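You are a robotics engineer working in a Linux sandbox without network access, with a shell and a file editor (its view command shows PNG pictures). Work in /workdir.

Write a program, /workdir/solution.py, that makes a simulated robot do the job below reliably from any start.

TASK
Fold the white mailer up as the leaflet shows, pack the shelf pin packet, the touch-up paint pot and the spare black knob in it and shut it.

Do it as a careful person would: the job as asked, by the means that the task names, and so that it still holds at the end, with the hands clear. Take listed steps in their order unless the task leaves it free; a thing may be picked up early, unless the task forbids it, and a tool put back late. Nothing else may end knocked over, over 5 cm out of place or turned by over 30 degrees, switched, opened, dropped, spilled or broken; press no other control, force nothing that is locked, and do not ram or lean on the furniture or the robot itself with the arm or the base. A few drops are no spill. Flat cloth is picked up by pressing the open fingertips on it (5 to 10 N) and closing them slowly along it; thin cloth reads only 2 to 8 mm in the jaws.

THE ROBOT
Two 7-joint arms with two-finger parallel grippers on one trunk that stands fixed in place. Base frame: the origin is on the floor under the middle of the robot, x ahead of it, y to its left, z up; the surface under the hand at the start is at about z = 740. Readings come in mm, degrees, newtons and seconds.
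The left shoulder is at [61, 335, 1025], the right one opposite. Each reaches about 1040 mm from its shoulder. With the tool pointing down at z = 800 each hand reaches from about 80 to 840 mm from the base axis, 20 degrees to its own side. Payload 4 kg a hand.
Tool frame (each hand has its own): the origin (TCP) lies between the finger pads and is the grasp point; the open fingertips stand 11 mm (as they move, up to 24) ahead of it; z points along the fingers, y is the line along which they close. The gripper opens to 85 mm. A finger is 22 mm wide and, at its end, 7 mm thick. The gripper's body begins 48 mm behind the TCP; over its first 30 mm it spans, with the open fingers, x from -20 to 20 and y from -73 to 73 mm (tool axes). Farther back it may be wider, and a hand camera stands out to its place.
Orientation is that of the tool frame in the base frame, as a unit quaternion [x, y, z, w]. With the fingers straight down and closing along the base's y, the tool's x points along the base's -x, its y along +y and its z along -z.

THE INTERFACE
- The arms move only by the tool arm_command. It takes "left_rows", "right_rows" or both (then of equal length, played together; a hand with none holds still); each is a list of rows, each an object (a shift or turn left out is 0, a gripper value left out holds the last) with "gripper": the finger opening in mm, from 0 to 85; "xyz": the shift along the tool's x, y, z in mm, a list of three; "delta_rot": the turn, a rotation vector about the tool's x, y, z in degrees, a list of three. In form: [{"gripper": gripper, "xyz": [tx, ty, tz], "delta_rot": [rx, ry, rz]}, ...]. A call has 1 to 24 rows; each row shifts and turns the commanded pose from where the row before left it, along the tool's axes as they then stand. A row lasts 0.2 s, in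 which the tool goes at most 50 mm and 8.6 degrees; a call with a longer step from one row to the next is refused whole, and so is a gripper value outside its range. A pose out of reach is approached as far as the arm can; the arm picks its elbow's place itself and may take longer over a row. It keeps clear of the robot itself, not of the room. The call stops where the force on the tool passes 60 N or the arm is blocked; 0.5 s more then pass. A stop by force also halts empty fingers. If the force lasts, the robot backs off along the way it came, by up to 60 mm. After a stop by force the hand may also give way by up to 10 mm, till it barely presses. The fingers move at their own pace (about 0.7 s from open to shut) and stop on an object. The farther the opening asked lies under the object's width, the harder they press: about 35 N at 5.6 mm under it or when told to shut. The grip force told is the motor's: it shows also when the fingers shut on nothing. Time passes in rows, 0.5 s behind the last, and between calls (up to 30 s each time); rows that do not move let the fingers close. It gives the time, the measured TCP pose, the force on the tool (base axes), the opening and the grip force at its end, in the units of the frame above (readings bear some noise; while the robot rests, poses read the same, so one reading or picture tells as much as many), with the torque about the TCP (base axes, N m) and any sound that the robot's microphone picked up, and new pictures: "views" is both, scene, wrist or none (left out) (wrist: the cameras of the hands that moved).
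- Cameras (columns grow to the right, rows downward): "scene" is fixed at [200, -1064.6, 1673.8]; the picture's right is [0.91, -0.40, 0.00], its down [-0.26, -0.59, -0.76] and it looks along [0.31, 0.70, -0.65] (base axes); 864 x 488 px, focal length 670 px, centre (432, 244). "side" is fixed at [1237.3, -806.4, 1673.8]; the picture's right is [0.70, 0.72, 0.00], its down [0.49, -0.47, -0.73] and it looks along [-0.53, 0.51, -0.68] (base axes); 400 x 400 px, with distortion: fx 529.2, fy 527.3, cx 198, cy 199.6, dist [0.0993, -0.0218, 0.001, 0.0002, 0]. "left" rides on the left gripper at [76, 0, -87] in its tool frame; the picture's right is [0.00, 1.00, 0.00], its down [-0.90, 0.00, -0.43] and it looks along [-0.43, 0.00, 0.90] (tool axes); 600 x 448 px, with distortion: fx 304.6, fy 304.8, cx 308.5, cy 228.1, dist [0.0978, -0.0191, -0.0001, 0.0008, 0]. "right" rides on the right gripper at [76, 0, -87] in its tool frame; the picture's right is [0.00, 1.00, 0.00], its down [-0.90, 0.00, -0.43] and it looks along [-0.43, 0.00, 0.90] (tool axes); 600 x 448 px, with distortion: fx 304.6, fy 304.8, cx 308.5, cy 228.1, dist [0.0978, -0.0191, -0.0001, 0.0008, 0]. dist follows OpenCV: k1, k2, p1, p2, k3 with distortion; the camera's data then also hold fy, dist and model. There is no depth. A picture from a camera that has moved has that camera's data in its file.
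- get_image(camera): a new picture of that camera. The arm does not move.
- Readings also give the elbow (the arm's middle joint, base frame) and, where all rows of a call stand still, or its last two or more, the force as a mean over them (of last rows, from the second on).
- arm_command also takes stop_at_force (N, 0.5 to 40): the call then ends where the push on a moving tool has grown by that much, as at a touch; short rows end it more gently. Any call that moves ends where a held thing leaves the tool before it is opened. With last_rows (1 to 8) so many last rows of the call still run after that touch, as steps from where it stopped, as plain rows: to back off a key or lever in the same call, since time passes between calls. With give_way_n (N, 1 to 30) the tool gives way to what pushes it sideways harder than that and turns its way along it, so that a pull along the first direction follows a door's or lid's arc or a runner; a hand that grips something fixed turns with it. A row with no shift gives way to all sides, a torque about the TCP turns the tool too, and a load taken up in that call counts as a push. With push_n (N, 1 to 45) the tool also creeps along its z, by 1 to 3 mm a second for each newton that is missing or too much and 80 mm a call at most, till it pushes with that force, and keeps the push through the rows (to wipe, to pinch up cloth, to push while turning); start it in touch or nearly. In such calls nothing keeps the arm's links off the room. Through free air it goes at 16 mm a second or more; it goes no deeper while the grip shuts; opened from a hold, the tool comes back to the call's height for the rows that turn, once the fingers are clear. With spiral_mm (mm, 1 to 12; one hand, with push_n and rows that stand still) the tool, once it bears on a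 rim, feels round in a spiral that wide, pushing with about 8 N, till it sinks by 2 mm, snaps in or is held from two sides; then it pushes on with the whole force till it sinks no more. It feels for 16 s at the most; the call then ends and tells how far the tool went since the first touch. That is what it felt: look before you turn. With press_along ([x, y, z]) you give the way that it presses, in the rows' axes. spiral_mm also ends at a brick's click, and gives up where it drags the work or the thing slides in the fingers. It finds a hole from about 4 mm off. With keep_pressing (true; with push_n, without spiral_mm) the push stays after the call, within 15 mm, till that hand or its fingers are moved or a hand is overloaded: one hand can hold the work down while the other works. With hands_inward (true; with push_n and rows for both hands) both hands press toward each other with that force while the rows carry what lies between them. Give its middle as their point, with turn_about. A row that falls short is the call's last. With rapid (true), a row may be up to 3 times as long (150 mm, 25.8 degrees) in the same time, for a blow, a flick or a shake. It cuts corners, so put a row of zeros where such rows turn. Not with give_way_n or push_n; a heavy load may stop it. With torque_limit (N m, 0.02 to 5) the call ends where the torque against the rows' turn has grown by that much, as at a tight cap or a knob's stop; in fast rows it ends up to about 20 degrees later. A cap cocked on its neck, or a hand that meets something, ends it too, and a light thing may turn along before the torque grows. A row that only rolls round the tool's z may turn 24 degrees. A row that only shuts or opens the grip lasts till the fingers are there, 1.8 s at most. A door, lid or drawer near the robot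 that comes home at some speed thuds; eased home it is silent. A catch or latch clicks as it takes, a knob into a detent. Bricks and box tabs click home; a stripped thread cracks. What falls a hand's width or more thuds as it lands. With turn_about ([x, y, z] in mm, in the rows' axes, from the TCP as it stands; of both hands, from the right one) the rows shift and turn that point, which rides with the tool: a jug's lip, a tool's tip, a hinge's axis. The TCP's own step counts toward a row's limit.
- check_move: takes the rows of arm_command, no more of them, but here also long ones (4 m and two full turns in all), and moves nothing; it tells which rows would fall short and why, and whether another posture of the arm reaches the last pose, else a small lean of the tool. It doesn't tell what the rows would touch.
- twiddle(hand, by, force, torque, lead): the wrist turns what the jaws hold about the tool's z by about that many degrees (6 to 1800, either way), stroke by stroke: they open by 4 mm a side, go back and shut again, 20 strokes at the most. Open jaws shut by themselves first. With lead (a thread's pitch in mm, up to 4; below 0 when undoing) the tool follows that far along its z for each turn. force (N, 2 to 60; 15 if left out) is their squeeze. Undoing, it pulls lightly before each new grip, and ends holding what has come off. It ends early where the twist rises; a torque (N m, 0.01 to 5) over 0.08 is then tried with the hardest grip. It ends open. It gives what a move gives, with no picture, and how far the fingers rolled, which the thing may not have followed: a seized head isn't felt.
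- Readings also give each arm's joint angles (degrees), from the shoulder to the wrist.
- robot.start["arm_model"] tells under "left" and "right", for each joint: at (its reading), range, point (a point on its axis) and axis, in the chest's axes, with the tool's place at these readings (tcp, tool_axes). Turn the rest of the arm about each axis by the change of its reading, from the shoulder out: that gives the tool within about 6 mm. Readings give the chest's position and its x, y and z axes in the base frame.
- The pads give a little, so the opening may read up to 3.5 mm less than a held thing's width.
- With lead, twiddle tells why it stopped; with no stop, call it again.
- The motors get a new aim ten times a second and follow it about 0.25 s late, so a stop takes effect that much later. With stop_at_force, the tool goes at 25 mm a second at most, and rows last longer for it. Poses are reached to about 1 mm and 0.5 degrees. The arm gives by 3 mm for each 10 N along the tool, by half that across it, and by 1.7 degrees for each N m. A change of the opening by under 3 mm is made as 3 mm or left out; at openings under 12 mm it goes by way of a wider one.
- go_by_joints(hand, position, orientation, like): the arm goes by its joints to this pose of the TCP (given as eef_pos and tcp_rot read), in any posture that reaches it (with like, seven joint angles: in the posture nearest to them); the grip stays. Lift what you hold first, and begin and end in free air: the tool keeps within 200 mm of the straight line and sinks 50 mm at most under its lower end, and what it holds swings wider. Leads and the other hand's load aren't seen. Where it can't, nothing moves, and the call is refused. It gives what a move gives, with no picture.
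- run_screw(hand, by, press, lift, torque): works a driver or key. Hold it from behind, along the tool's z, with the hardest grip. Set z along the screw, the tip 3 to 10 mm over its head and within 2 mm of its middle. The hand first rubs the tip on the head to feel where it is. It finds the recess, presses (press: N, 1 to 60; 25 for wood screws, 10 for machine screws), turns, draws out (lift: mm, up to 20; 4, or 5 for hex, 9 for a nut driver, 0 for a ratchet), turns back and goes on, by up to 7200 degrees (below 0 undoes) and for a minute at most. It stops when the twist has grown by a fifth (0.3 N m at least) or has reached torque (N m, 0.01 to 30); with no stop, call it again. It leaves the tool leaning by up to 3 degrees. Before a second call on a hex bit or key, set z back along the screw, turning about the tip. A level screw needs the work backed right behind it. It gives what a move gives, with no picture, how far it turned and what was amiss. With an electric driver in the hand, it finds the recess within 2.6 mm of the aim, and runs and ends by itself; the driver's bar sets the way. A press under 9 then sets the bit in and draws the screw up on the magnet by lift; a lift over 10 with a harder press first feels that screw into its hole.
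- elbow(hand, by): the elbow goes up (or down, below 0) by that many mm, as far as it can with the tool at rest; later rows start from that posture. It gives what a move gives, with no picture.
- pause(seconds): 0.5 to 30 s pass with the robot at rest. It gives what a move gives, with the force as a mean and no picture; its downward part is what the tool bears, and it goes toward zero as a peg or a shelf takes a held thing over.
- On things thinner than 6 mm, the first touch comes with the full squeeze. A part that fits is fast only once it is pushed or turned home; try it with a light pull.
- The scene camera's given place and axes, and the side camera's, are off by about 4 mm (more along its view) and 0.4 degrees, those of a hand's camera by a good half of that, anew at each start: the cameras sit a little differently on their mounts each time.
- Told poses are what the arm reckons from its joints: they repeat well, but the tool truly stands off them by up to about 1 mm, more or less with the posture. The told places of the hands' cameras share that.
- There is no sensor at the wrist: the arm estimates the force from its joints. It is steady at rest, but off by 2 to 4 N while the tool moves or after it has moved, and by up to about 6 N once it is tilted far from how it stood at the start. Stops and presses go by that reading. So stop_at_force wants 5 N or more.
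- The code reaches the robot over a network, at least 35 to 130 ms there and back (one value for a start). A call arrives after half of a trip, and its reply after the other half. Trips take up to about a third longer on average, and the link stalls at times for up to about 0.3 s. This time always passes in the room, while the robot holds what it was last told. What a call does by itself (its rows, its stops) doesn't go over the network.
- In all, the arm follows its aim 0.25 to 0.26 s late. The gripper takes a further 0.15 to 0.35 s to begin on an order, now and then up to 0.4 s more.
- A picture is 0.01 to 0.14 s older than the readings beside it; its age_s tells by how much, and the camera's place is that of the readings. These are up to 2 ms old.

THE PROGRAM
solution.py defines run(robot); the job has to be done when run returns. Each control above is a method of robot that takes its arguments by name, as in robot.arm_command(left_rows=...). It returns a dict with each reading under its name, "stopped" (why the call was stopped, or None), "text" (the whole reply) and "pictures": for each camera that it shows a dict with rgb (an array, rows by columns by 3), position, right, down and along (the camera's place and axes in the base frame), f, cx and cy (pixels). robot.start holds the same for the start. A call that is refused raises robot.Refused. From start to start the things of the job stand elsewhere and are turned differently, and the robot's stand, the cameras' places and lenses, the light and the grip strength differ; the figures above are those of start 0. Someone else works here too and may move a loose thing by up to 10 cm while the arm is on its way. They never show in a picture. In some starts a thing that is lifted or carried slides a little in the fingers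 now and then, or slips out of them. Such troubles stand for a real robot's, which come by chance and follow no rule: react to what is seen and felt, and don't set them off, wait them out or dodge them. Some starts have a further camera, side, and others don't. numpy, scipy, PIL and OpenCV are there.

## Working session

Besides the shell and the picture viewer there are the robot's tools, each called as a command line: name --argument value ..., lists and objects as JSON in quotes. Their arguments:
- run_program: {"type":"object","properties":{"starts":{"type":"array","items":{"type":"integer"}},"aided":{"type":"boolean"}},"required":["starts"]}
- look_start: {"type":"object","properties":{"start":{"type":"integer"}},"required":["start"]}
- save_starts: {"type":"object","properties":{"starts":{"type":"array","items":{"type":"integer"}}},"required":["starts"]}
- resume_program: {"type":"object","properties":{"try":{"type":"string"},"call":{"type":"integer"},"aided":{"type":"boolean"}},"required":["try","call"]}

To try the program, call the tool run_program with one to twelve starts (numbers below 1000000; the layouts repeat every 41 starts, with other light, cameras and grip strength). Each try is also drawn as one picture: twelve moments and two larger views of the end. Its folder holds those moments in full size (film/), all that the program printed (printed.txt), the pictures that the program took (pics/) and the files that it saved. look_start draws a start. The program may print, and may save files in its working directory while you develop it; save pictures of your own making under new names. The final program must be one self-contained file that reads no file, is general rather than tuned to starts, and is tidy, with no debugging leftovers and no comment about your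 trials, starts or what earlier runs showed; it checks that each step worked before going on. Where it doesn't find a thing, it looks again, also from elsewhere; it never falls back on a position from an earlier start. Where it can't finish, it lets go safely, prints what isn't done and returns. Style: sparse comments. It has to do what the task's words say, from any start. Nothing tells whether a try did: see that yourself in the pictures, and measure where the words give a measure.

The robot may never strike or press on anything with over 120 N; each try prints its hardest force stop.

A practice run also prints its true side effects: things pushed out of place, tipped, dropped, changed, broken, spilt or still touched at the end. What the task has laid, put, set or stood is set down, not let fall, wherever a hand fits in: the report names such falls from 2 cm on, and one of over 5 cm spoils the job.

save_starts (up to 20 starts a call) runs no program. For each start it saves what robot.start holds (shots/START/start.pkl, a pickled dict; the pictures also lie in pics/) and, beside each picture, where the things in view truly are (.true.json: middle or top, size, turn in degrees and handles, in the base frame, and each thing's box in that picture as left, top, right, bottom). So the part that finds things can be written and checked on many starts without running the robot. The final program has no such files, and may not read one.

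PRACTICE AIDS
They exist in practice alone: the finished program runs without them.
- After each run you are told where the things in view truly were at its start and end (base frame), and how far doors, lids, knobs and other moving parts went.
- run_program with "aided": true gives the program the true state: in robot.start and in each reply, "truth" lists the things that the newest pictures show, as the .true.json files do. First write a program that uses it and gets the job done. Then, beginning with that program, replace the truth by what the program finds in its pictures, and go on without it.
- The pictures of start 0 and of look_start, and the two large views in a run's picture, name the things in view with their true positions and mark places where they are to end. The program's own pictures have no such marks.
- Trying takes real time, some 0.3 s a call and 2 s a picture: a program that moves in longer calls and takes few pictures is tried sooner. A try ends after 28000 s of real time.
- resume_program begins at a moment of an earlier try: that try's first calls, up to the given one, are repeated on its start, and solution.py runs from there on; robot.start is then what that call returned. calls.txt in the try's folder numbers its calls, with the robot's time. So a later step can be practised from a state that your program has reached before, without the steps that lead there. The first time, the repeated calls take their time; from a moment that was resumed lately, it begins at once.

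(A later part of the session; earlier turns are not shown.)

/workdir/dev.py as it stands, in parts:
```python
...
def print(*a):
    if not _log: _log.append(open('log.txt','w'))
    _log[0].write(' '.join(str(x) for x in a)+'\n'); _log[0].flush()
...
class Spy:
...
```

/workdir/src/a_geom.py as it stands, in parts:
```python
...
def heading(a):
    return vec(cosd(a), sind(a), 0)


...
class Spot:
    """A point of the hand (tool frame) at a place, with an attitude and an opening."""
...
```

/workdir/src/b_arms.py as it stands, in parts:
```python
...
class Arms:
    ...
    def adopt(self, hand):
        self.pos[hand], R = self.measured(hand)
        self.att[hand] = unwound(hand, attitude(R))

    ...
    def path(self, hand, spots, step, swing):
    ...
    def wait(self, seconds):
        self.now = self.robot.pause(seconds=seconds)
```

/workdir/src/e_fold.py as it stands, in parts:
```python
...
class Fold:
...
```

```bash
cd /workdir; ./L | grep -v lag
```

```text
   note #5 ['left hand out of reach, approached as far as the arm can: row 24 (row 24: joint 4 at its end (1 is at the shoulder); short by 6.0 ']
    end l [-112.5   57.3    5.7] F[-1.9 -6.7 14.9] w0 r [71.3 27.8  6.2] F[ 2.8  5.9 12.5] w0
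   note #6 ['left hand out of reach, approached as far as the arm can: row 1 (row 1: joint 4 at its end (1 is at the shoulder); short by 10.0 m', 'stopped in row 2 (right hand): the held thing left the tool; the commanded pose is now the measured one']
   note #7 ['left hand out of reach, approached as far as the arm can: row 1 (row 1: joint 4 at its end (1 is at the shoulder); short by 4.0 mm', 'stopped in row 2 (left hand): the held thing left the tool; the commanded pose is now the measured one']
   note #8 ['left hand out of reach, approached as far as the arm can: row 2 (row 2: joint 4 at its end (1 is at the shoulder); short by 4.0 mm']
   got -43.0 of -68 centre err [-6.9 -4.3  0. ]
   note #13 ['left hand out of reach, approached as far as the arm can: row 1 (row 1: joint 4 at its end (1 is at the shoulder); short by 20.0 m']
   note #14 ['left hand out of reach, approached as far as the arm can: row 1 (row 1: joint 4 at its end (1 is at the shoulder); short by 7.0 mm']
   note #15 ['left hand out of reach, approached as far as the arm can: row 1 (row 1: joint 4 at its end (1 is at the shoulder); short by 19.0 m']
    end l [-81.2  -3.   20.2] F[ 1.6  0.5 -0.5] w4 r [80.7 99.4  6.3] F[ 0.  -0.4  9.6] w0
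   note #16 ['stopped in row 4 (right hand): the held thing left the tool; the commanded pose is now the measured one']
   got 6.0 of 68 centre err [6.8 1.1 0. ]
   note #24 ['left hand out of reach, approached as far as the arm can: row 24 (row 24: joint 4 at its end (1 is at the shoulder); short by 7.0 ']
    end l [-98.5  -7.4   5.8] F[ 3.9 -5.1 13.8] w0 r [112.7 103.7   6.2] F[-4.1  6.7 14.5] w0
   note #25 ['left hand out of reach, approached as far as the arm can: row 1 (row 1: joint 4 at its end (1 is at the shoulder); short by 9.0 mm']
   got -35.0 of -68 centre err [ 3.5 -1.9  0. ]
   note #30 ['left hand out of reach, approached as far as the arm can: row 1 (row 1: joint 4 at its end (1 is at the shoulder); short by 11.0 m', 'stopped in row 1 (right hand): the held thing left the tool; the commanded pose is now the measured one']
   note #31 ['left hand out of reach, approached as far as the arm can: row 4 (row 4: joint 4 at its end (1 is at the shoulder); short by 6.0 mm']
   note #32 ['left hand out of reach, approached as far as the arm can: row 1 (row 1: joint 4 at its end (1 is at the shoulder); short by 30.0 m']
   note #33 ['left hand out of reach, approached as far as the arm can: row 1 (row 1: joint 4 at its end (1 is at the shoulder); short by 33.0 m', 'stopped in row 2 (right hand): the force on the tool passed its limit at 60 N (the readings are from after the stop); the commande']
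    end l [-40.1 -37.5  20.3] F[-0.   1.7 -0.8] w4 r [ 36.5 110.    6.8] F[-0.4  0.5  3.1] w3
   got 0.0 of 68 centre err [ 2.5 -2.9  0. ]
```

```bash
cd /workdir; cat > solution.py <<'E'
import sys; sys.path.insert(0,'/workdir')
from dev import *
from dev import print
import pickle
CAMERA=vec(76,0,-87)
def look_spot(target,bearing,height):
    return Spot(vec(*target,740+height)-0.18*height*heading(bearing),aim(bearing,bearing+180,20),CAMERA,SHUT)
def run(robot):
    robot=Spy(robot); J=Fold(robot); A=J.arms
    park={'left':[400,400,1060],'right':[400,-540,1060]}
    for h in ('right','left'):
        A.now=robot.go_by_joints(hand=h,position=park[h],orientation=[1,0,0,0],like=[-19,16,-45,86,11,82,-26]); A.adopt(h)
        print(h,np.round(A.now[h+'_joint angles']),A.att[h])
    out=[]
    for h,views in (('right',(((580,-280),-25),((560,-200),85))),('left',(((560,20),10),((560,-60),-100)))):
        for t,b in views:
            J.go(h,look_spot(t,b,450)); A.wait(0.5); r=robot.get_image(camera=h); out.append((h,{k:v for k,v in r.items()},A.now))
            print(h,np.round(A.now[h+'_joint angles']))
        J.go(h,Spot(park[h],aim(0),TCP))
    pickle.dump(out,open('views.pkl','wb'))
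E
```

```text
(no output)
```

run_program --starts '[0,3,8,13,15,21,22,28]' --aided true

```text
start 0: the program ran to its end; ended at 42 s after 16 calls; force stops 0; side effects: none; picture: runs/040_start0/film.png
truly, at the start (base frame, mm): white mailer middle [521.0, -255.0, 741.0], turned -112.0 degrees; shelf pin packet middle [543.0, 25.0, 750.0], turned 117.0 degrees; white mailer inside top [525.0, -257.0, 743.0], turned -112.0 degrees; touch-up paint pot middle [624.0, 34.0, 755.0], turned -65.0 degrees; spare black knob middle [468.0, -2.0, 752.0], turned -15.0 degrees; white mailer right front ear middle [401.0, -325.0, 741.0], turned to -0.0 degrees (shut 90.0, open 0.0); white mailer right outer wall middle [476.0, -364.0, 741.0], turned to -0.0 degrees (shut 90.0, open 0.0); white mailer right wall top middle [464.0, -395.0, 741.0], turned to 0.0 degrees (shut 90.0, open 0.0); white mailer right inner wall middle [451.0, -425.0, 741.0], turned to 0.0 degrees (shut 90.0, open 0.0); white mailer front wall middle [442.0, -223.0, 741.0], turned to 0.0 degrees (shut 90.0, open 0.0); white mailer right back ear middle [557.0, -389.0, 741.0], turned to 0.0 degrees (shut 90.0, open 0.0); white mailer left front ear middle [484.0, -121.0, 741.0], turned to -0.0 degrees (shut 90.0, open 0.0); white mailer back wall middle [601.0, -288.0, 741.0], turned to -0.0 degrees (shut 90.0, open 0.0); white mailer left inner wall middle [590.0, -86.0, 741.0], turned to 0.0 degrees (shut 90.0, open 0.0); white mailer left wall top middle [578.0, -116.0, 741.0], turned to 0.0 degrees (shut 90.0, open 0.0); white mailer right lid wing middle [642.0, -412.0, 741.0], turned to 0.0 degrees (shut 90.0, open 0.0)
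truly, at the end (base frame, mm): white mailer middle [521.0, -255.0, 741.0], turned -112.0 degrees; shelf pin packet middle [543.0, 25.0, 750.0], turned 117.0 degrees; white mailer inside top [525.0, -257.0, 743.0], turned -112.0 degrees; touch-up paint pot middle [624.0, 34.0, 755.0], turned -65.0 degrees; spare black knob middle [468.0, -2.0, 752.0], turned -15.0 degrees; white mailer right inner wall middle [451.0, -425.0, 741.0], turned to 0.0 degrees (shut 90.0, open 0.0); white mailer right wall top middle [464.0, -395.0, 741.0], turned to 0.0 degrees (shut 90.0, open 0.0); white mailer right outer wall middle [476.0, -364.0, 741.0], turned to -0.0 degrees (shut 90.0, open 0.0); white mailer right front ear middle [401.0, -325.0, 741.0], turned to -0.0 degrees (shut 90.0, open 0.0); white mailer right back ear middle [557.0, -389.0, 741.0], turned to 0.0 degrees (shut 90.0, open 0.0); green cloth middle [576.0, -699.0, 741.0], its own corners [[415.0, -889.0, 741.0], [720.0, -887.0, 741.0], [727.0, -522.0, 741.0], [421.0, -524.0, 741.0]], 100% lying open; white mailer right lid wing middle [642.0, -412.0, 741.0], turned to 0.0 degrees (shut 90.0, open 0.0)
truly, parts that move: white mailer right front ear turns from 90 (shut) to 0 (open) degrees: -0 at the start, -0 to -0 on the way, -0 at the end; white mailer right outer wall turns from 90 (shut) to 0 (open) degrees: -0 at the start, -0 to -0 on the way, -0 at the end; white mailer right wall top turns from 90 (shut) to 0 (open) degrees: 0 at the start, 0 to 0 on the way, 0 at the end; white mailer right inner wall turns from 90 (shut) to 0 (open) degrees: 0 at the start, 0 to 0 on the way, 0 at the end; white mailer front wall turns from 90 (shut) to 0 (open) degrees: 0 at the start, 0 to 0 on the way, 0 at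 the end; white mailer right back ear turns from 90 (shut) to 0 (open) degrees: 0 at the start, 0 to 0 on the way, 0 at the end; white mailer left front ear turns from 90 (shut) to 0 (open) degrees: -0 at the start, -0 to -0 on the way, -0 at the end; white mailer back wall turns from 90 (shut) to 0 (open) degrees: -0 at the start, -0 to -0 on the way, -0 at the end

start 3: the program ran to its end; ended at 43 s after 16 calls; force stops 0; side effects: none; picture: runs/040_start3/film.png
truly, at the start (base frame, mm): white mailer middle [547.0, -239.0, 742.0], turned -148.0 degrees; shelf pin packet middle [611.0, 51.0, 750.0], turned 30.0 degrees; white mailer inside top [549.0, -243.0, 743.0], turned -148.0 degrees; touch-up paint pot middle [421.0, 49.0, 755.0], turned -105.0 degrees; spare black knob middle [428.0, -17.0, 752.0], turned -32.0 degrees; white mailer right back ear middle [498.0, -369.0, 742.0], turned to -0.0 degrees (shut 90.0, open 0.0); white mailer right lid wing middle [553.0, -437.0, 743.0], turned to 0.2 degrees (shut 90.0, open 0.0); white mailer right wall top middle [418.0, -318.0, 742.0], turned to 0.0 degrees (shut 90.0, open 0.0); white mailer right outer wall middle [446.0, -301.0, 742.0], turned to -0.0 degrees (shut 90.0, open 0.0); white mailer right inner wall middle [391.0, -335.0, 742.0], turned to 0.0 degrees (shut 90.0, open 0.0); white mailer back wall middle [592.0, -313.0, 742.0], turned to 0.4 degrees (shut 90.0, open 0.0); white mailer lid middle [636.0, -385.0, 743.0], turned to 0.4 degrees (shut 90.0, open 0.0); white mailer right front ear middle [409.0, -225.0, 742.0], turned to -0.0 degrees (shut 90.0, open 0.0); white mailer tuck flap middle [678.0, -453.0, 744.0], turned to 0.0 degrees (shut 90.0,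 open 0.0); white mailer front wall middle [502.0, -166.0, 742.0], turned to 0.0 degrees (shut 90.0, open 0.0); white mailer left lid wing middle [721.0, -334.0, 743.0], turned to -0.0 degrees (shut 90.0, open 0.0)
truly, at the end (base frame, mm): white mailer middle [547.0, -239.0, 742.0], turned -148.0 degrees; shelf pin packet middle [611.0, 51.0, 750.0], turned 30.0 degrees; white mailer inside top [549.0, -243.0, 743.0], turned -148.0 degrees; touch-up paint pot middle [421.0, 49.0, 755.0], turned -105.0 degrees; spare black knob middle [428.0, -17.0, 752.0], turned -32.0 degrees; green cloth middle [526.0, -649.0, 741.0], its own corners [[365.0, -839.0, 741.0], [670.0, -838.0, 741.0], [676.0, -472.0, 741.0], [371.0, -474.0, 741.0]], 100% lying open; white mailer right lid wing middle [553.0, -437.0, 743.0], turned to 0.2 degrees (shut 90.0, open 0.0); white mailer right back ear middle [498.0, -369.0, 742.0], turned to -0.0 degrees (shut 90.0, open 0.0); white mailer right inner wall middle [391.0, -335.0, 742.0], turned to 0.0 degrees (shut 90.0, open 0.0); white mailer right wall top middle [418.0, -318.0, 742.0], turned to 0.0 degrees (shut 90.0, open 0.0); white mailer right outer wall middle [446.0, -301.0, 742.0], turned to -0.0 degrees (shut 90.0, open 0.0); white mailer lid middle [636.0, -385.0, 743.0], turned to 0.4 degrees (shut 90.0, open 0.0); white mailer tuck flap middle [678.0, -453.0, 744.0], turned to 0.0 degrees (shut 90.0, open 0.0); white mailer back wall middle [592.0, -313.0, 742.0], turned to 0.4 degrees (shut 90.0, open 0.0); white mailer right front ear middle [409.0, -225.0, 742.0], turned to -0.0 degrees (shut 90.0, open 0.0)
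truly, parts that move: white mailer right back ear turns from 90 (shut) to 0 (open) degrees: -0 at the start, -0 to -0 on the way, -0 at the end; white mailer right lid wing turns from 90 (shut) to 0 (open) degrees: 0.2 at the start, 0.2 to 0.2 on the way, 0.2 at the end; white mailer right wall top turns from 90 (shut) to 0 (open) degrees: 0 at the start, 0 to 0 on the way, 0 at the end; white mailer right outer wall turns from 90 (shut) to 0 (open) degrees: -0 at the start, -0 to -0 on the way, -0 at the end; white mailer right inner wall turns from 90 (shut) to 0 (open) degrees: 0 at the start, 0 to 0 on the way, 0 at the end; white mailer back wall turns from 90 (shut) to 0 (open) degrees: 0.4 at the start, 0.4 to 0.4 on the way, 0.4 at the end; white mailer lid turns from 90 (shut) to 0 (open) degrees: 0.4 at the start, 0.4 to 0.4 on the way, 0.4 at the end; white mailer right front ear turns from 90 (shut) to 0 (open) degrees: -0 at the start, -0 to -0 on the way, -0 at the end

start 8: the program ran to its end; ended at 40 s after 16 calls; force stops 0; side effects: none; picture: runs/040_start8/film.png
truly, at the start (base frame, mm): white mailer middle [659.0, -74.0, 741.0], turned 146.0 degrees; shelf pin packet middle [665.0, 178.0, 750.0], turned -28.0 degrees; white mailer inside top [657.0, -77.0, 743.0], turned 146.0 degrees; touch-up paint pot middle [465.0, 183.0, 755.0], turned 16.0 degrees; spare black knob middle [742.0, 176.0, 752.0], turned -45.0 degrees; white mailer right lid wing middle [482.0, -162.0, 741.0], turned to 0.0 degrees (shut 90.0, open 0.0); white mailer lid middle [565.0, -216.0, 741.0], turned to -0.0 degrees (shut 90.0, open 0.0); white mailer tuck flap middle [520.0, -283.0, 741.0], turned to -0.0 degrees (shut 90.0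, open 0.0); white mailer back wall middle [611.0, -146.0, 741.0], turned to -0.0 degrees (shut 90.0, open 0.0); white mailer right back ear middle [521.0, -84.0, 741.0], turned to 0.0 degrees (shut 90.0, open 0.0); white mailer left lid wing middle [647.0, -271.0, 741.0], turned to 0.0 degrees (shut 90.0, open 0.0); white mailer left back ear middle [704.0, -205.0, 741.0], turned to 0.0 degrees (shut 90.0, open 0.0); white mailer right outer wall middle [561.0, -8.0, 741.0], turned to -0.0 degrees (shut 90.0, open 0.0); white mailer right wall top middle [533.0, 10.0, 741.0], turned to 0.0 degrees (shut 90.0, open 0.0); white mailer right inner wall middle [506.0, 28.0, 741.0], turned to 0.0 degrees (shut 90.0, open 0.0); white mailer left outer wall middle [757.0, -139.0, 741.0], turned to -0.0 degrees (shut 90.0, open 0.0)
truly, at the end (base frame, mm): white mailer middle [659.0, -74.0, 741.0], turned 146.0 degrees; shelf pin packet middle [665.0, 178.0, 750.0], turned -28.0 degrees; white mailer inside top [657.0, -77.0, 743.0], turned 146.0 degrees; touch-up paint pot middle [465.0, 183.0, 755.0], turned 16.0 degrees; spare black knob middle [742.0, 176.0, 752.0], turned -45.0 degrees; green cloth middle [626.0, -549.0, 741.0], its own corners [[465.0, -739.0, 741.0], [770.0, -737.0, 741.0], [777.0, -372.0, 741.0], [471.0, -374.0, 741.0]], 100% lying open; filler tub middle [555.0, -797.0, 761.0], turned -90.0 degrees; white mailer tuck flap middle [520.0, -283.0, 741.0], turned to -0.0 degrees (shut 90.0, open 0.0)
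truly, parts that move: white mailer right lid wing turns from 90 (shut) to 0 (open) degrees: 0 at the start, 0 to 0 on the way, 0 at the end; white mailer lid turns from 90 (shut) to 0 (open) degrees: -0 at the start, -0 to -0 on the way, -0 at the end; white mailer tuck flap turns from 90 (shut) to 0 (open) degrees: -0 at the start, -0 to -0 on the way, -0 at the end; white mailer back wall turns from 90 (shut) to 0 (open) degrees: -0 at the start, -0 to -0 on the way, -0 at the end; white mailer right back ear turns from 90 (shut) to 0 (open) degrees: 0 at the start, 0 to 0 on the way, 0 at the end; white mailer left lid wing turns from 90 (shut) to 0 (open) degrees: 0 at the start, 0 to 0 on the way, 0 at the end; white mailer left back ear turns from 90 (shut) to 0 (open) degrees: 0 at the start, 0 to 0 on the way, 0 at the end; white mailer right outer wall turns from 90 (shut) to 0 (open) degrees: -0 at the start, -0 to -0 on the way, -0 at the end

start 13: the program ran to its end; ended at 41 s after 16 calls; force stops 0; side effects: none; picture: runs/040_start13/film.png
truly, at the start (base frame, mm): white mailer middle [539.0, -255.0, 742.0], turned -150.0 degrees; shelf pin packet middle [444.0, -66.0, 750.0], turned -128.0 degrees; white mailer inside top [541.0, -259.0, 743.0], turned -150.0 degrees; touch-up paint pot middle [678.0, 30.0, 755.0], turned 23.0 degrees; spare black knob middle [499.0, 14.0, 752.0], turned 158.0 degrees; white mailer back wall middle [582.0, -330.0, 742.0], turned to 0.1 degrees (shut 90.0, open 0.0); white mailer right back ear middle [486.0, -383.0, 742.0], turned to -0.0 degrees (shut 90.0, open 0.0); white mailer right outer wall middle [437.0, -314.0, 742.0], turned to -0.0 degrees (shut 90.0, open 0.0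); white mailer lid middle [624.0, -403.0, 742.0], turned to 0.3 degrees (shut 90.0, open 0.0); white mailer right lid wing middle [539.0, -453.0, 742.0], turned to -0.0 degrees (shut 90.0, open 0.0); white mailer right wall top middle [408.0, -330.0, 742.0], turned to 0.0 degrees (shut 90.0, open 0.0); white mailer left back ear middle [677.0, -274.0, 742.0], turned to -0.0 degrees (shut 90.0, open 0.0); white mailer front wall middle [497.0, -181.0, 742.0], turned to 0.0 degrees (shut 90.0, open 0.0); white mailer right inner wall middle [380.0, -346.0, 742.0], turned to 0.0 degrees (shut 90.0, open 0.0); white mailer right front ear middle [402.0, -237.0, 742.0], turned to -0.0 degrees (shut 90.0, open 0.0); white mailer left outer wall middle [642.0, -197.0, 742.0], turned to -0.0 degrees (shut 90.0, open 0.0)
truly, at the end (base frame, mm): white mailer middle [539.0, -255.0, 742.0], turned -150.0 degrees; shelf pin packet middle [444.0, -66.0, 750.0], turned -128.0 degrees; white mailer inside top [541.0, -259.0, 743.0], turned -150.0 degrees; touch-up paint pot middle [678.0, 30.0, 755.0], turned 23.0 degrees; spare black knob middle [499.0, 14.0, 752.0], turned 158.0 degrees; white mailer right lid wing middle [539.0, -453.0, 742.0], turned to -0.0 degrees (shut 90.0, open 0.0); white mailer right back ear middle [486.0, -383.0, 742.0], turned to -0.0 degrees (shut 90.0, open 0.0); white mailer right inner wall middle [380.0, -346.0, 742.0], turned to 0.0 degrees (shut 90.0, open 0.0); green cloth middle [526.0, -699.0, 741.0], its own corners [[365.0, -889.0, 741.0], [670.0, -887.0, 741.0], [676.0, -522.0, 741.0], [371.0, -524.0, 741.0]], 100% lying open; white mailer right wall top middle [408.0, -330.0, 742.0], turned to 0.0 degrees (shut 90.0, open 0.0);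 white mailer right outer wall middle [437.0, -314.0, 742.0], turned to -0.0 degrees (shut 90.0, open 0.0); white mailer lid middle [624.0, -403.0, 742.0], turned to 0.3 degrees (shut 90.0, open 0.0); white mailer tuck flap middle [664.0, -473.0, 743.0], turned to 0.0 degrees (shut 90.0, open 0.0); white mailer back wall middle [582.0, -330.0, 742.0], turned to 0.1 degrees (shut 90.0, open 0.0); white mailer right front ear middle [402.0, -237.0, 742.0], turned to -0.0 degrees (shut 90.0, open 0.0)
truly, parts that move: white mailer back wall turns from 90 (shut) to 0 (open) degrees: 0.1 at the start, 0.1 to 0.1 on the way, 0.1 at the end; white mailer right back ear turns from 90 (shut) to 0 (open) degrees: -0 at the start, -0 to -0 on the way, -0 at the end; white mailer right outer wall turns from 90 (shut) to 0 (open) degrees: -0 at the start, -0 to -0 on the way, -0 at the end; white mailer lid turns from 90 (shut) to 0 (open) degrees: 0.3 at the start, 0.3 to 0.3 on the way, 0.3 at the end; white mailer right lid wing turns from 90 (shut) to 0 (open) degrees: -0 at the start, -0 to -0 on the way, -0 at the end; white mailer right wall top turns from 90 (shut) to 0 (open) degrees: 0 at the start, 0 to 0 on the way, 0 at the end; white mailer left back ear turns from 90 (shut) to 0 (open) degrees: -0 at the start, -0 to -0 on the way, -0 at the end; white mailer front wall turns from 90 (shut) to 0 (open) degrees: 0 at the start, 0 to 0 on the way, 0 at the end

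start 15: the program ran to its end; ended at 41 s after 16 calls; force stops 0; side effects: none; picture: runs/040_start15/film.png
truly, at the start (base frame, mm): white mailer middle [604.0, -167.0, 741.0], turned -22.0 degrees; shelf pin packet middle [481.0, 112.0, 750.0], turned 40.0 degrees; white mailer inside top [605.0, -163.0, 743.0], turned -22.0 degrees; touch-up paint pot middle [748.0, 147.0, 755.0], turned 157.0 degrees; spare black knob middle [582.0, 145.0, 752.0], turned 88.0 degrees; white mailer left front ear middle [470.0, -203.0, 741.0], turned to -0.0 degrees (shut 90.0, open 0.0); white mailer left outer wall middle [495.0, -122.0, 741.0], turned to -0.0 degrees (shut 90.0, open 0.0); white mailer front wall middle [571.0, -246.0, 741.0], turned to 0.0 degrees (shut 90.0, open 0.0); white mailer left wall top middle [464.0, -109.0, 741.0], turned to -0.0 degrees (shut 90.0, open 0.0); white mailer left inner wall middle [434.0, -97.0, 741.0], turned to -0.0 degrees (shut 90.0, open 0.0); white mailer left back ear middle [534.0, -47.0, 741.0], turned to 0.0 degrees (shut 90.0, open 0.0); white mailer back wall middle [636.0, -87.0, 741.0], turned to -0.0 degrees (shut 90.0, open 0.0); white mailer right front ear middle [673.0, -287.0, 741.0], turned to -0.0 degrees (shut 90.0, open 0.0); white mailer right outer wall middle [713.0, -212.0, 741.0], turned to -0.0 degrees (shut 90.0, open 0.0); white mailer left lid wing middle [578.0, 29.0, 741.0], turned to 0.0 degrees (shut 90.0, open 0.0); white mailer right back ear middle [737.0, -131.0, 741.0], turned to 0.0 degrees (shut 90.0, open 0.0)
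truly, at the end (base frame, mm): white mailer middle [604.0, -167.0, 741.0], turned -22.0 degrees; shelf pin packet middle [481.0, 112.0, 750.0], turned 40.0 degrees; white mailer inside top [605.0, -163.0, 743.0], turned -22.0 degrees; touch-up paint pot middle [748.0, 147.0, 755.0], turned 157.0 degrees; spare black knob middle [582.0, 145.0, 752.0], turned 88.0 degrees; green cloth middle [626.0, -599.0, 741.0], its own corners [[465.0, -789.0, 741.0], [770.0, -788.0, 741.0], [776.0, -423.0, 741.0], [471.0, -424.0, 741.0]], 100% lying open
truly, parts that move: white mailer left front ear turns from 90 (shut) to 0 (open) degrees: -0 at the start, -0 to -0 on the way, -0 at the end; white mailer left outer wall turns from 90 (shut) to 0 (open) degrees: -0 at the start, -0 to -0 on the way, -0 at the end; white mailer front wall turns from 90 (shut) to 0 (open) degrees: 0 at the start, 0 to 0 on the way, 0 at the end; white mailer left wall top turns from 90 (shut) to 0 (open) degrees: -0 at the start, -0 to -0 on the way, -0 at the end; white mailer left inner wall turns from 90 (shut) to 0 (open) degrees: -0 at the start, -0 to -0 on the way, -0 at the end; white mailer left back ear turns from 90 (shut) to 0 (open) degrees: 0 at the start, 0 to 0 on the way, 0 at the end; white mailer back wall turns from 90 (shut) to 0 (open) degrees: -0 at the start, -0 to -0 on the way, -0 at the end; white mailer right front ear turns from 90 (shut) to 0 (open) degrees: -0 at the start, -0 to -0 on the way, -0 at the end

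start 21: the program ran to its end; ended at 40 s after 16 calls; force stops 0; side effects: none; picture: runs/040_start21/film.png
truly, at the start (base frame, mm): white mailer middle [522.0, -139.0, 741.0], turned 66.0 degrees; shelf pin packet middle [572.0, 147.0, 750.0], turned 124.0 degrees; white mailer inside top [519.0, -137.0, 743.0], turned 66.0 degrees; touch-up paint pot middle [666.0, 126.0, 755.0], turned -174.0 degrees; spare black knob middle [473.0, 82.0, 752.0], turned -77.0 degrees; white mailer right lid wing middle [406.0, 21.0, 741.0], turned to 0.0 degrees (shut 90.0, open 0.0); white mailer left outer wall middle [474.0, -247.0, 741.0], turned to -0.0 degrees (shut 90.0, open 0.0); white mailer left wall top middle [461.0, -277.0, 741.0], turned to 0.0 degrees (shut 90.0, open 0.0); white mailer left inner wall middle [448.0, -306.0, 741.0], turned to 0.0 degrees (shut 90.0, open 0.0); white mailer right back ear middle [490.0, -4.0, 741.0], turned to 0.0 degrees (shut 90.0, open 0.0); white mailer left front ear middle [555.0, -274.0, 741.0], turned to -0.0 degrees (shut 90.0, open 0.0); white mailer left back ear middle [400.0, -205.0, 741.0], turned to 0.0 degrees (shut 90.0, open 0.0); white mailer right inner wall middle [597.0, 28.0, 741.0], turned to 0.0 degrees (shut 90.0, open 0.0); white mailer front wall middle [601.0, -174.0, 741.0], turned to 0.0 degrees (shut 90.0, open 0.0); white mailer right wall top middle [584.0, -1.0, 741.0], turned to 0.0 degrees (shut 90.0, open 0.0); white mailer back wall middle [444.0, -104.0, 741.0], turned to -0.0 degrees (shut 90.0, open 0.0)
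truly, at the end (base frame, mm): white mailer middle [522.0, -139.0, 741.0], turned 66.0 degrees; shelf pin packet middle [572.0, 147.0, 750.0], turned 124.0 degrees; white mailer inside top [519.0, -137.0, 743.0], turned 66.0 degrees; touch-up paint pot middle [666.0, 126.0, 755.0], turned -174.0 degrees; spare black knob middle [473.0, 82.0, 752.0], turned -77.0 degrees; green cloth middle [526.0, -599.0, 741.0], its own corners [[365.0, -789.0, 741.0], [670.0, -787.0, 741.0], [677.0, -422.0, 741.0], [371.0, -424.0, 741.0]], 100% lying open; white mailer left inner wall middle [448.0, -306.0, 741.0], turned to 0.0 degrees (shut 90.0, open 0.0); white mailer left wall top middle [461.0, -277.0, 741.0], turned to 0.0 degrees (shut 90.0, open 0.0); filler tub middle [455.0, -847.0, 761.0], turned -90.0 degrees; white mailer left outer wall middle [474.0, -247.0, 741.0], turned to -0.0 degrees (shut 90.0, open 0.0); white mailer left front ear middle [555.0, -274.0, 741.0], turned to -0.0 degrees (shut 90.0, open 0.0); stain bottle middle [543.0, -847.0, 773.0], turned -90.0 degrees
truly, parts that move: white mailer right lid wing turns from 90 (shut) to 0 (open) degrees: 0 at the start, 0 to 0 on the way, 0 at the end; white mailer left outer wall turns from 90 (shut) to 0 (open) degrees: -0 at the start, -0 to -0 on the way, -0 at the end; white mailer left wall top turns from 90 (shut) to 0 (open) degrees: 0 at the start, 0 to 0 on the way, 0 at the end; white mailer left inner wall turns from 90 (shut) to 0 (open) degrees: 0 at the start, 0 to 0 on the way, 0 at the end; white mailer right back ear turns from 90 (shut) to 0 (open) degrees: 0 at the start, 0 to 0 on the way, 0 at the end; white mailer left front ear turns from 90 (shut) to 0 (open) degrees: -0 at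 the start, -0 to -0 on the way, -0 at the end; white mailer left back ear turns from 90 (shut) to 0 (open) degrees: 0 at the start, 0 to 0 on the way, 0 at the end; white mailer right inner wall turns from 90 (shut) to 0 (open) degrees: 0 at the start, 0 to 0 on the way, 0 at the end

start 22: the program ran to its end; ended at 44 s after 16 calls; force stops 0; side effects: none; picture: runs/040_start22/film.png
truly, at the start (base frame, mm): white mailer middle [536.0, -253.0, 741.0], turned 42.0 degrees; shelf pin packet middle [567.0, 62.0, 750.0], turned 27.0 degrees; white mailer inside top [533.0, -250.0, 743.0], turned 42.0 degrees; touch-up paint pot middle [443.0, 77.0, 755.0], turned -66.0 degrees; spare black knob middle [685.0, -21.0, 752.0], turned 101.0 degrees; white mailer left front ear middle [510.0, -390.0, 741.0], turned to -0.0 degrees (shut 90.0, open 0.0); white mailer left outer wall middle [447.0, -332.0, 741.0], turned to -0.0 degrees (shut 90.0, open 0.0); white mailer left wall top middle [423.0, -353.0, 741.0], turned to 0.0 degrees (shut 90.0, open 0.0); white mailer front wall middle [593.0, -318.0, 741.0], turned to 0.0 degrees (shut 90.0, open 0.0); white mailer left inner wall middle [399.0, -375.0, 741.0], turned to 0.0 degrees (shut 90.0, open 0.0); white mailer left back ear middle [397.0, -263.0, 741.0], turned to 0.0 degrees (shut 90.0, open 0.0); white mailer right lid wing middle [496.0, -60.0, 741.0], turned to 0.0 degrees (shut 90.0, open 0.0); white mailer right front ear middle [674.0, -244.0, 741.0], turned to -0.0 degrees (shut 90.0, open 0.0); white mailer back wall middle [479.0, -189.0, 741.0], turned to -0.0 degrees (shut 90.0, open 0.0); green cloth middle [526.0, -649.0, 741.0], its own corners [[365.0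, -839.0, 741.0], [670.0, -837.0, 741.0], [677.0, -472.0, 741.0], [371.0, -474.0, 741.0]], 100% lying open; white mailer tuck flap middle [369.0, -65.0, 741.0], turned to -0.0 degrees (shut 90.0, open 0.0)
truly, at the end (base frame, mm): white mailer middle [536.0, -253.0, 741.0], turned 42.0 degrees; shelf pin packet middle [567.0, 62.0, 750.0], turned 27.0 degrees; white mailer inside top [533.0, -250.0, 743.0], turned 42.0 degrees; touch-up paint pot middle [443.0, 77.0, 755.0], turned -66.0 degrees; spare black knob middle [685.0, -21.0, 752.0], turned 101.0 degrees; white mailer left inner wall middle [399.0, -375.0, 741.0], turned to 0.0 degrees (shut 90.0, open 0.0); green cloth middle [526.0, -649.0, 741.0], its own corners [[365.0, -839.0, 741.0], [670.0, -837.0, 741.0], [677.0, -472.0, 741.0], [371.0, -474.0, 741.0]], 100% lying open; white mailer left front ear middle [510.0, -390.0, 741.0], turned to -0.0 degrees (shut 90.0, open 0.0); white mailer left wall top middle [423.0, -353.0, 741.0], turned to 0.0 degrees (shut 90.0, open 0.0); white mailer left outer wall middle [447.0, -332.0, 741.0], turned to -0.0 degrees (shut 90.0, open 0.0); white mailer left back ear middle [397.0, -263.0, 741.0], turned to 0.0 degrees (shut 90.0, open 0.0); white mailer front wall middle [593.0, -318.0, 741.0], turned to 0.0 degrees (shut 90.0, open 0.0)
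truly, parts that move: white mailer left front ear turns from 90 (shut) to 0 (open) degrees: -0 at the start, -0 to -0 on the way, -0 at the end; white mailer left outer wall turns from 90 (shut) to 0 (open) degrees: -0 at the start, -0 to -0 on the way, -0 at the end; white mailer left wall top turns from 90 (shut) to 0 (open) degrees: 0 at the start, 0 to 0 on the way, 0 at the end; white mailer front wall turns from 90 (shut) to 0 (open) degrees: 0 at the start, 0 to 0 on the way, 0 at the end; white mailer left inner wall turns from 90 (shut) to 0 (open) degrees: 0 at the start, 0 to 0 on the way, 0 at the end; white mailer left back ear turns from 90 (shut) to 0 (open) degrees: 0 at the start, 0 to 0 on the way, 0 at the end; white mailer right lid wing turns from 90 (shut) to 0 (open) degrees: 0 at the start, 0 to 0 on the way, 0 at the end; white mailer right front ear turns from 90 (shut) to 0 (open) degrees: -0 at the start, -0 to -0 on the way, -0 at the end

start 28: the program ran to its end; ended at 42 s after 16 calls; force stops 0; side effects: none; picture: runs/040_start28/film.png
truly, at the start (base frame, mm): white mailer middle [577.0, -229.0, 742.0], turned 157.0 degrees; shelf pin packet middle [391.0, 90.0, 750.0], turned 15.0 degrees; white mailer inside top [576.0, -232.0, 743.0], turned 157.0 degrees; touch-up paint pot middle [574.0, 28.0, 755.0], turned -142.0 degrees; spare black knob middle [414.0, 6.0, 752.0], turned 18.0 degrees; white mailer lid middle [511.0, -386.0, 742.0], turned to 0.4 degrees (shut 90.0, open 0.0); white mailer tuck flap middle [480.0, -460.0, 743.0], turned to 0.0 degrees (shut 90.0, open 0.0); white mailer left lid wing middle [602.0, -425.0, 742.0], turned to -0.0 degrees (shut 90.0, open 0.0); white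 mailer back wall middle [544.0, -308.0, 742.0], turned to 0.2 degrees (shut 90.0, open 0.0); white mailer right lid wing middle [420.0, -349.0, 742.0], turned to -0.0 degrees (shut 90.0, open 0.0); white mailer left back ear middle [646.0, -349.0, 742.0], turned to -0.0 degrees (shut 90.0, open 0.0); white mailer right back ear middle [443.0, -265.0, 742.0], turned to -0.0 degrees (shut 90.0, open 0.0); white mailer left outer wall middle [686.0, -274.0, 742.0], turned to -0.0 degrees (shut 90.0, open 0.0); white mailer right outer wall middle [468.0, -183.0, 742.0], turned to -0.0 degrees (shut 90.0, open 0.0); white mailer left wall top middle [716.0, -287.0, 742.0], turned to 0.0 degrees (shut 90.0, open 0.0); white mailer right wall top middle [438.0, -171.0, 742.0], turned to 0.0 degrees (shut 90.0, open 0.0)
truly, at the end (base frame, mm): white mailer middle [577.0, -229.0, 742.0], turned 157.0 degrees; shelf pin packet middle [391.0, 90.0, 750.0], turned 15.0 degrees; white mailer inside top [576.0, -232.0, 743.0], turned 157.0 degrees; touch-up paint pot middle [574.0, 28.0, 755.0], turned -142.0 degrees; spare black knob middle [414.0, 6.0, 752.0], turned 18.0 degrees; white mailer tuck flap middle [480.0, -460.0, 743.0], turned to 0.0 degrees (shut 90.0, open 0.0); green cloth middle [526.0, -649.0, 741.0], its own corners [[365.0, -839.0, 741.0], [670.0, -837.0, 741.0], [676.0, -472.0, 741.0], [372.0, -474.0, 741.0]], 100% lying open; white mailer lid middle [511.0, -386.0, 742.0], turned to 0.4 degrees (shut 90.0, open 0.0); white mailer right lid wing middle [420.0, -349.0, 742.0], turned to -0.0 degrees (shut 90.0, open 0.0); white mailer left lid wing middle [602.0, -425.0, 742.0], turned to -0.0 degrees (shut 90.0, open 0.0); white mailer back wall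 middle [544.0, -308.0, 742.0], turned to 0.2 degrees (shut 90.0, open 0.0); white mailer right back ear middle [443.0, -265.0, 742.0], turned to -0.0 degrees (shut 90.0, open 0.0); white mailer left back ear middle [646.0, -349.0, 742.0], turned to -0.0 degrees (shut 90.0, open 0.0)
truly, parts that move: white mailer lid turns from 90 (shut) to 0 (open) degrees: 0.4 at the start, 0.4 to 0.4 on the way, 0.4 at the end; white mailer tuck flap turns from 90 (shut) to 0 (open) degrees: 0 at the start, 0 to 0 on the way, 0 at the end; white mailer left lid wing turns from 90 (shut) to 0 (open) degrees: -0 at the start, -0 to -0 on the way, -0 at the end; white mailer back wall turns from 90 (shut) to 0 (open) degrees: 0.2 at the start, 0.2 to 0.2 on the way, 0.2 at the end; white mailer right lid wing turns from 90 (shut) to 0 (open) degrees: -0 at the start, -0 to -0 on the way, -0 at the end; white mailer left back ear turns from 90 (shut) to 0 (open) degrees: -0 at the start, -0 to -0 on the way, -0 at the end; white mailer right back ear turns from 90 (shut) to 0 (open) degrees: -0 at the start, -0 to -0 on the way, -0 at the end; white mailer left outer wall turns from 90 (shut) to 0 (open) degrees: -0 at the start, -0 to -0 on the way, -0 at the end
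```

```bash
cd /workdir; for i in 1 2 3 4 5 6 7 8; do ./L $i | tr '\n' ' '; echo; done
```

```text
right [-65.  18. -46.  88.  13.  80.  19.] [-0.1  0.1  0.2] left [-45.   8. -37.  97.   5.  76.   6.] [360.    0.   -0.2] right [-21.  10. -54.  97.  27.  68. -65.] right [-46.  42. -74.  70.  22.  86.  66.] left [ 22.  25. -47.  79.  38.  80. -81.] left [ -7.  53. -79.  50.  38.  94.  52.] 
right [-66.  18. -47.  88.  14.  79.  18.] [-0.3 -0.1  0.1] left [-46.   9. -39.  97.   6.  77.   6.] [359.9  -0.2   0.3] right [-22.  10. -55.  97.  27.  68. -64.] right [-46.  42. -74.  70.  22.  86.  66.] left [ 22.  25. -48.  80.  39.  80. -82.] left [ -7.  52. -78.  51.  38.  93.  53.] 
right [-65.  18. -45.  88.  13.  79.  19.] [-0.2  0.2 -0. ] left [-46.   8. -40.  97.   5.  76.   6.] [359.7  -0.1  -0.2] right [-23.  11. -57.  97.  28.  68. -66.] right [-46.  45. -81.  70.  28.  88.  61.]    lag #10 left [ 2.7  0.1 -0.2] [ 22  25 -46  79  38  80 -81] left [ 22.  25. -46.  79.  38.  80. -81.]    lag #13 left [ 2.1  0.9 -1.1] [ -7  53 -78  50  37  94  53] left [ -7.  53. -78.  50.  37.  94.  53.] 
right [-66.  18. -47.  88.  13.  79.  19.] [0.1 0.1 0. ] left [-44.   8. -37.  97.   5.  76.   6.] [360.1   0.   -0.1] right [-22.  12. -56.  96.  29.  69. -67.] right [-46.  45. -80.  70.  27.  88.  62.] left [ 22.  25. -47.  79.  38.  80. -81.] left [ -7.  53. -79.  50.  38.  94.  52.] 
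right [-65.  18. -45.  88.  12.  79.  19.] [ 0.   0.2 -0.1] left [-46.   8. -39.  97.   5.  76.   6.] [359.9   0.1  -0.2] right [-22.  11. -57.  96.  28.  69. -66.] right [-46.  45. -80.  70.  27.  88.  62.] left [ 22.  25. -47.  79.  38.  80. -81.] left [ -7.  53. -78.  50.  37.  93.  53.] 
right [-65.  18. -46.  88.  13.  79.  19.] [ 0.1 -0.2  0.1] left [-45.   8. -38.  97.   5.  76.   6.] [359.9  -0.   -0.2] right [-23.  11. -56.  96.  28.  68. -66.] right [-47.  44. -79.  70.  26.  88.  62.] left [ 21.  25. -48.  79.  38.  80. -81.] left [ -7.  53. -78.  50.  37.  94.  53.] 
right [-66.  18. -47.  88.  14.  80.  18.] [0.  0.  0.2] left [-45.   8. -38.  97.   5.  76.   6.] [359.7  -0.   -0.2] right [-20.  10. -54.  96.  27.  68. -65.] right [-46.  42. -74.  70.  22.  86.  66.] left [ 21.  26. -48.  79.  38.  80. -81.]    lag #13 left [ 1.6  1.4 -1.3] [ -7  53 -78  50  37  94  53] left [ -7.  53. -78.  50.  37.  94.  53.] 
right [-66.  18. -46.  88.  13.  79.  19.] [ 0.1 -0.   0.1] left [-44.   8. -37.  97.   5.  76.   7.] [359.9  -0.2  -0.1] right [-23.  11. -56.  96.  28.  68. -66.] right [-47.  45. -80.  70.  27.  88.  62.]    lag #10 left [ 0.9 -0.1 -2.5] [ 22  26 -47  79  38  80 -82] left [ 22.  25. -47.  79.  38.  80. -81.] left [ -7.  53. -78.  50.  38.  94.  53.] 
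```

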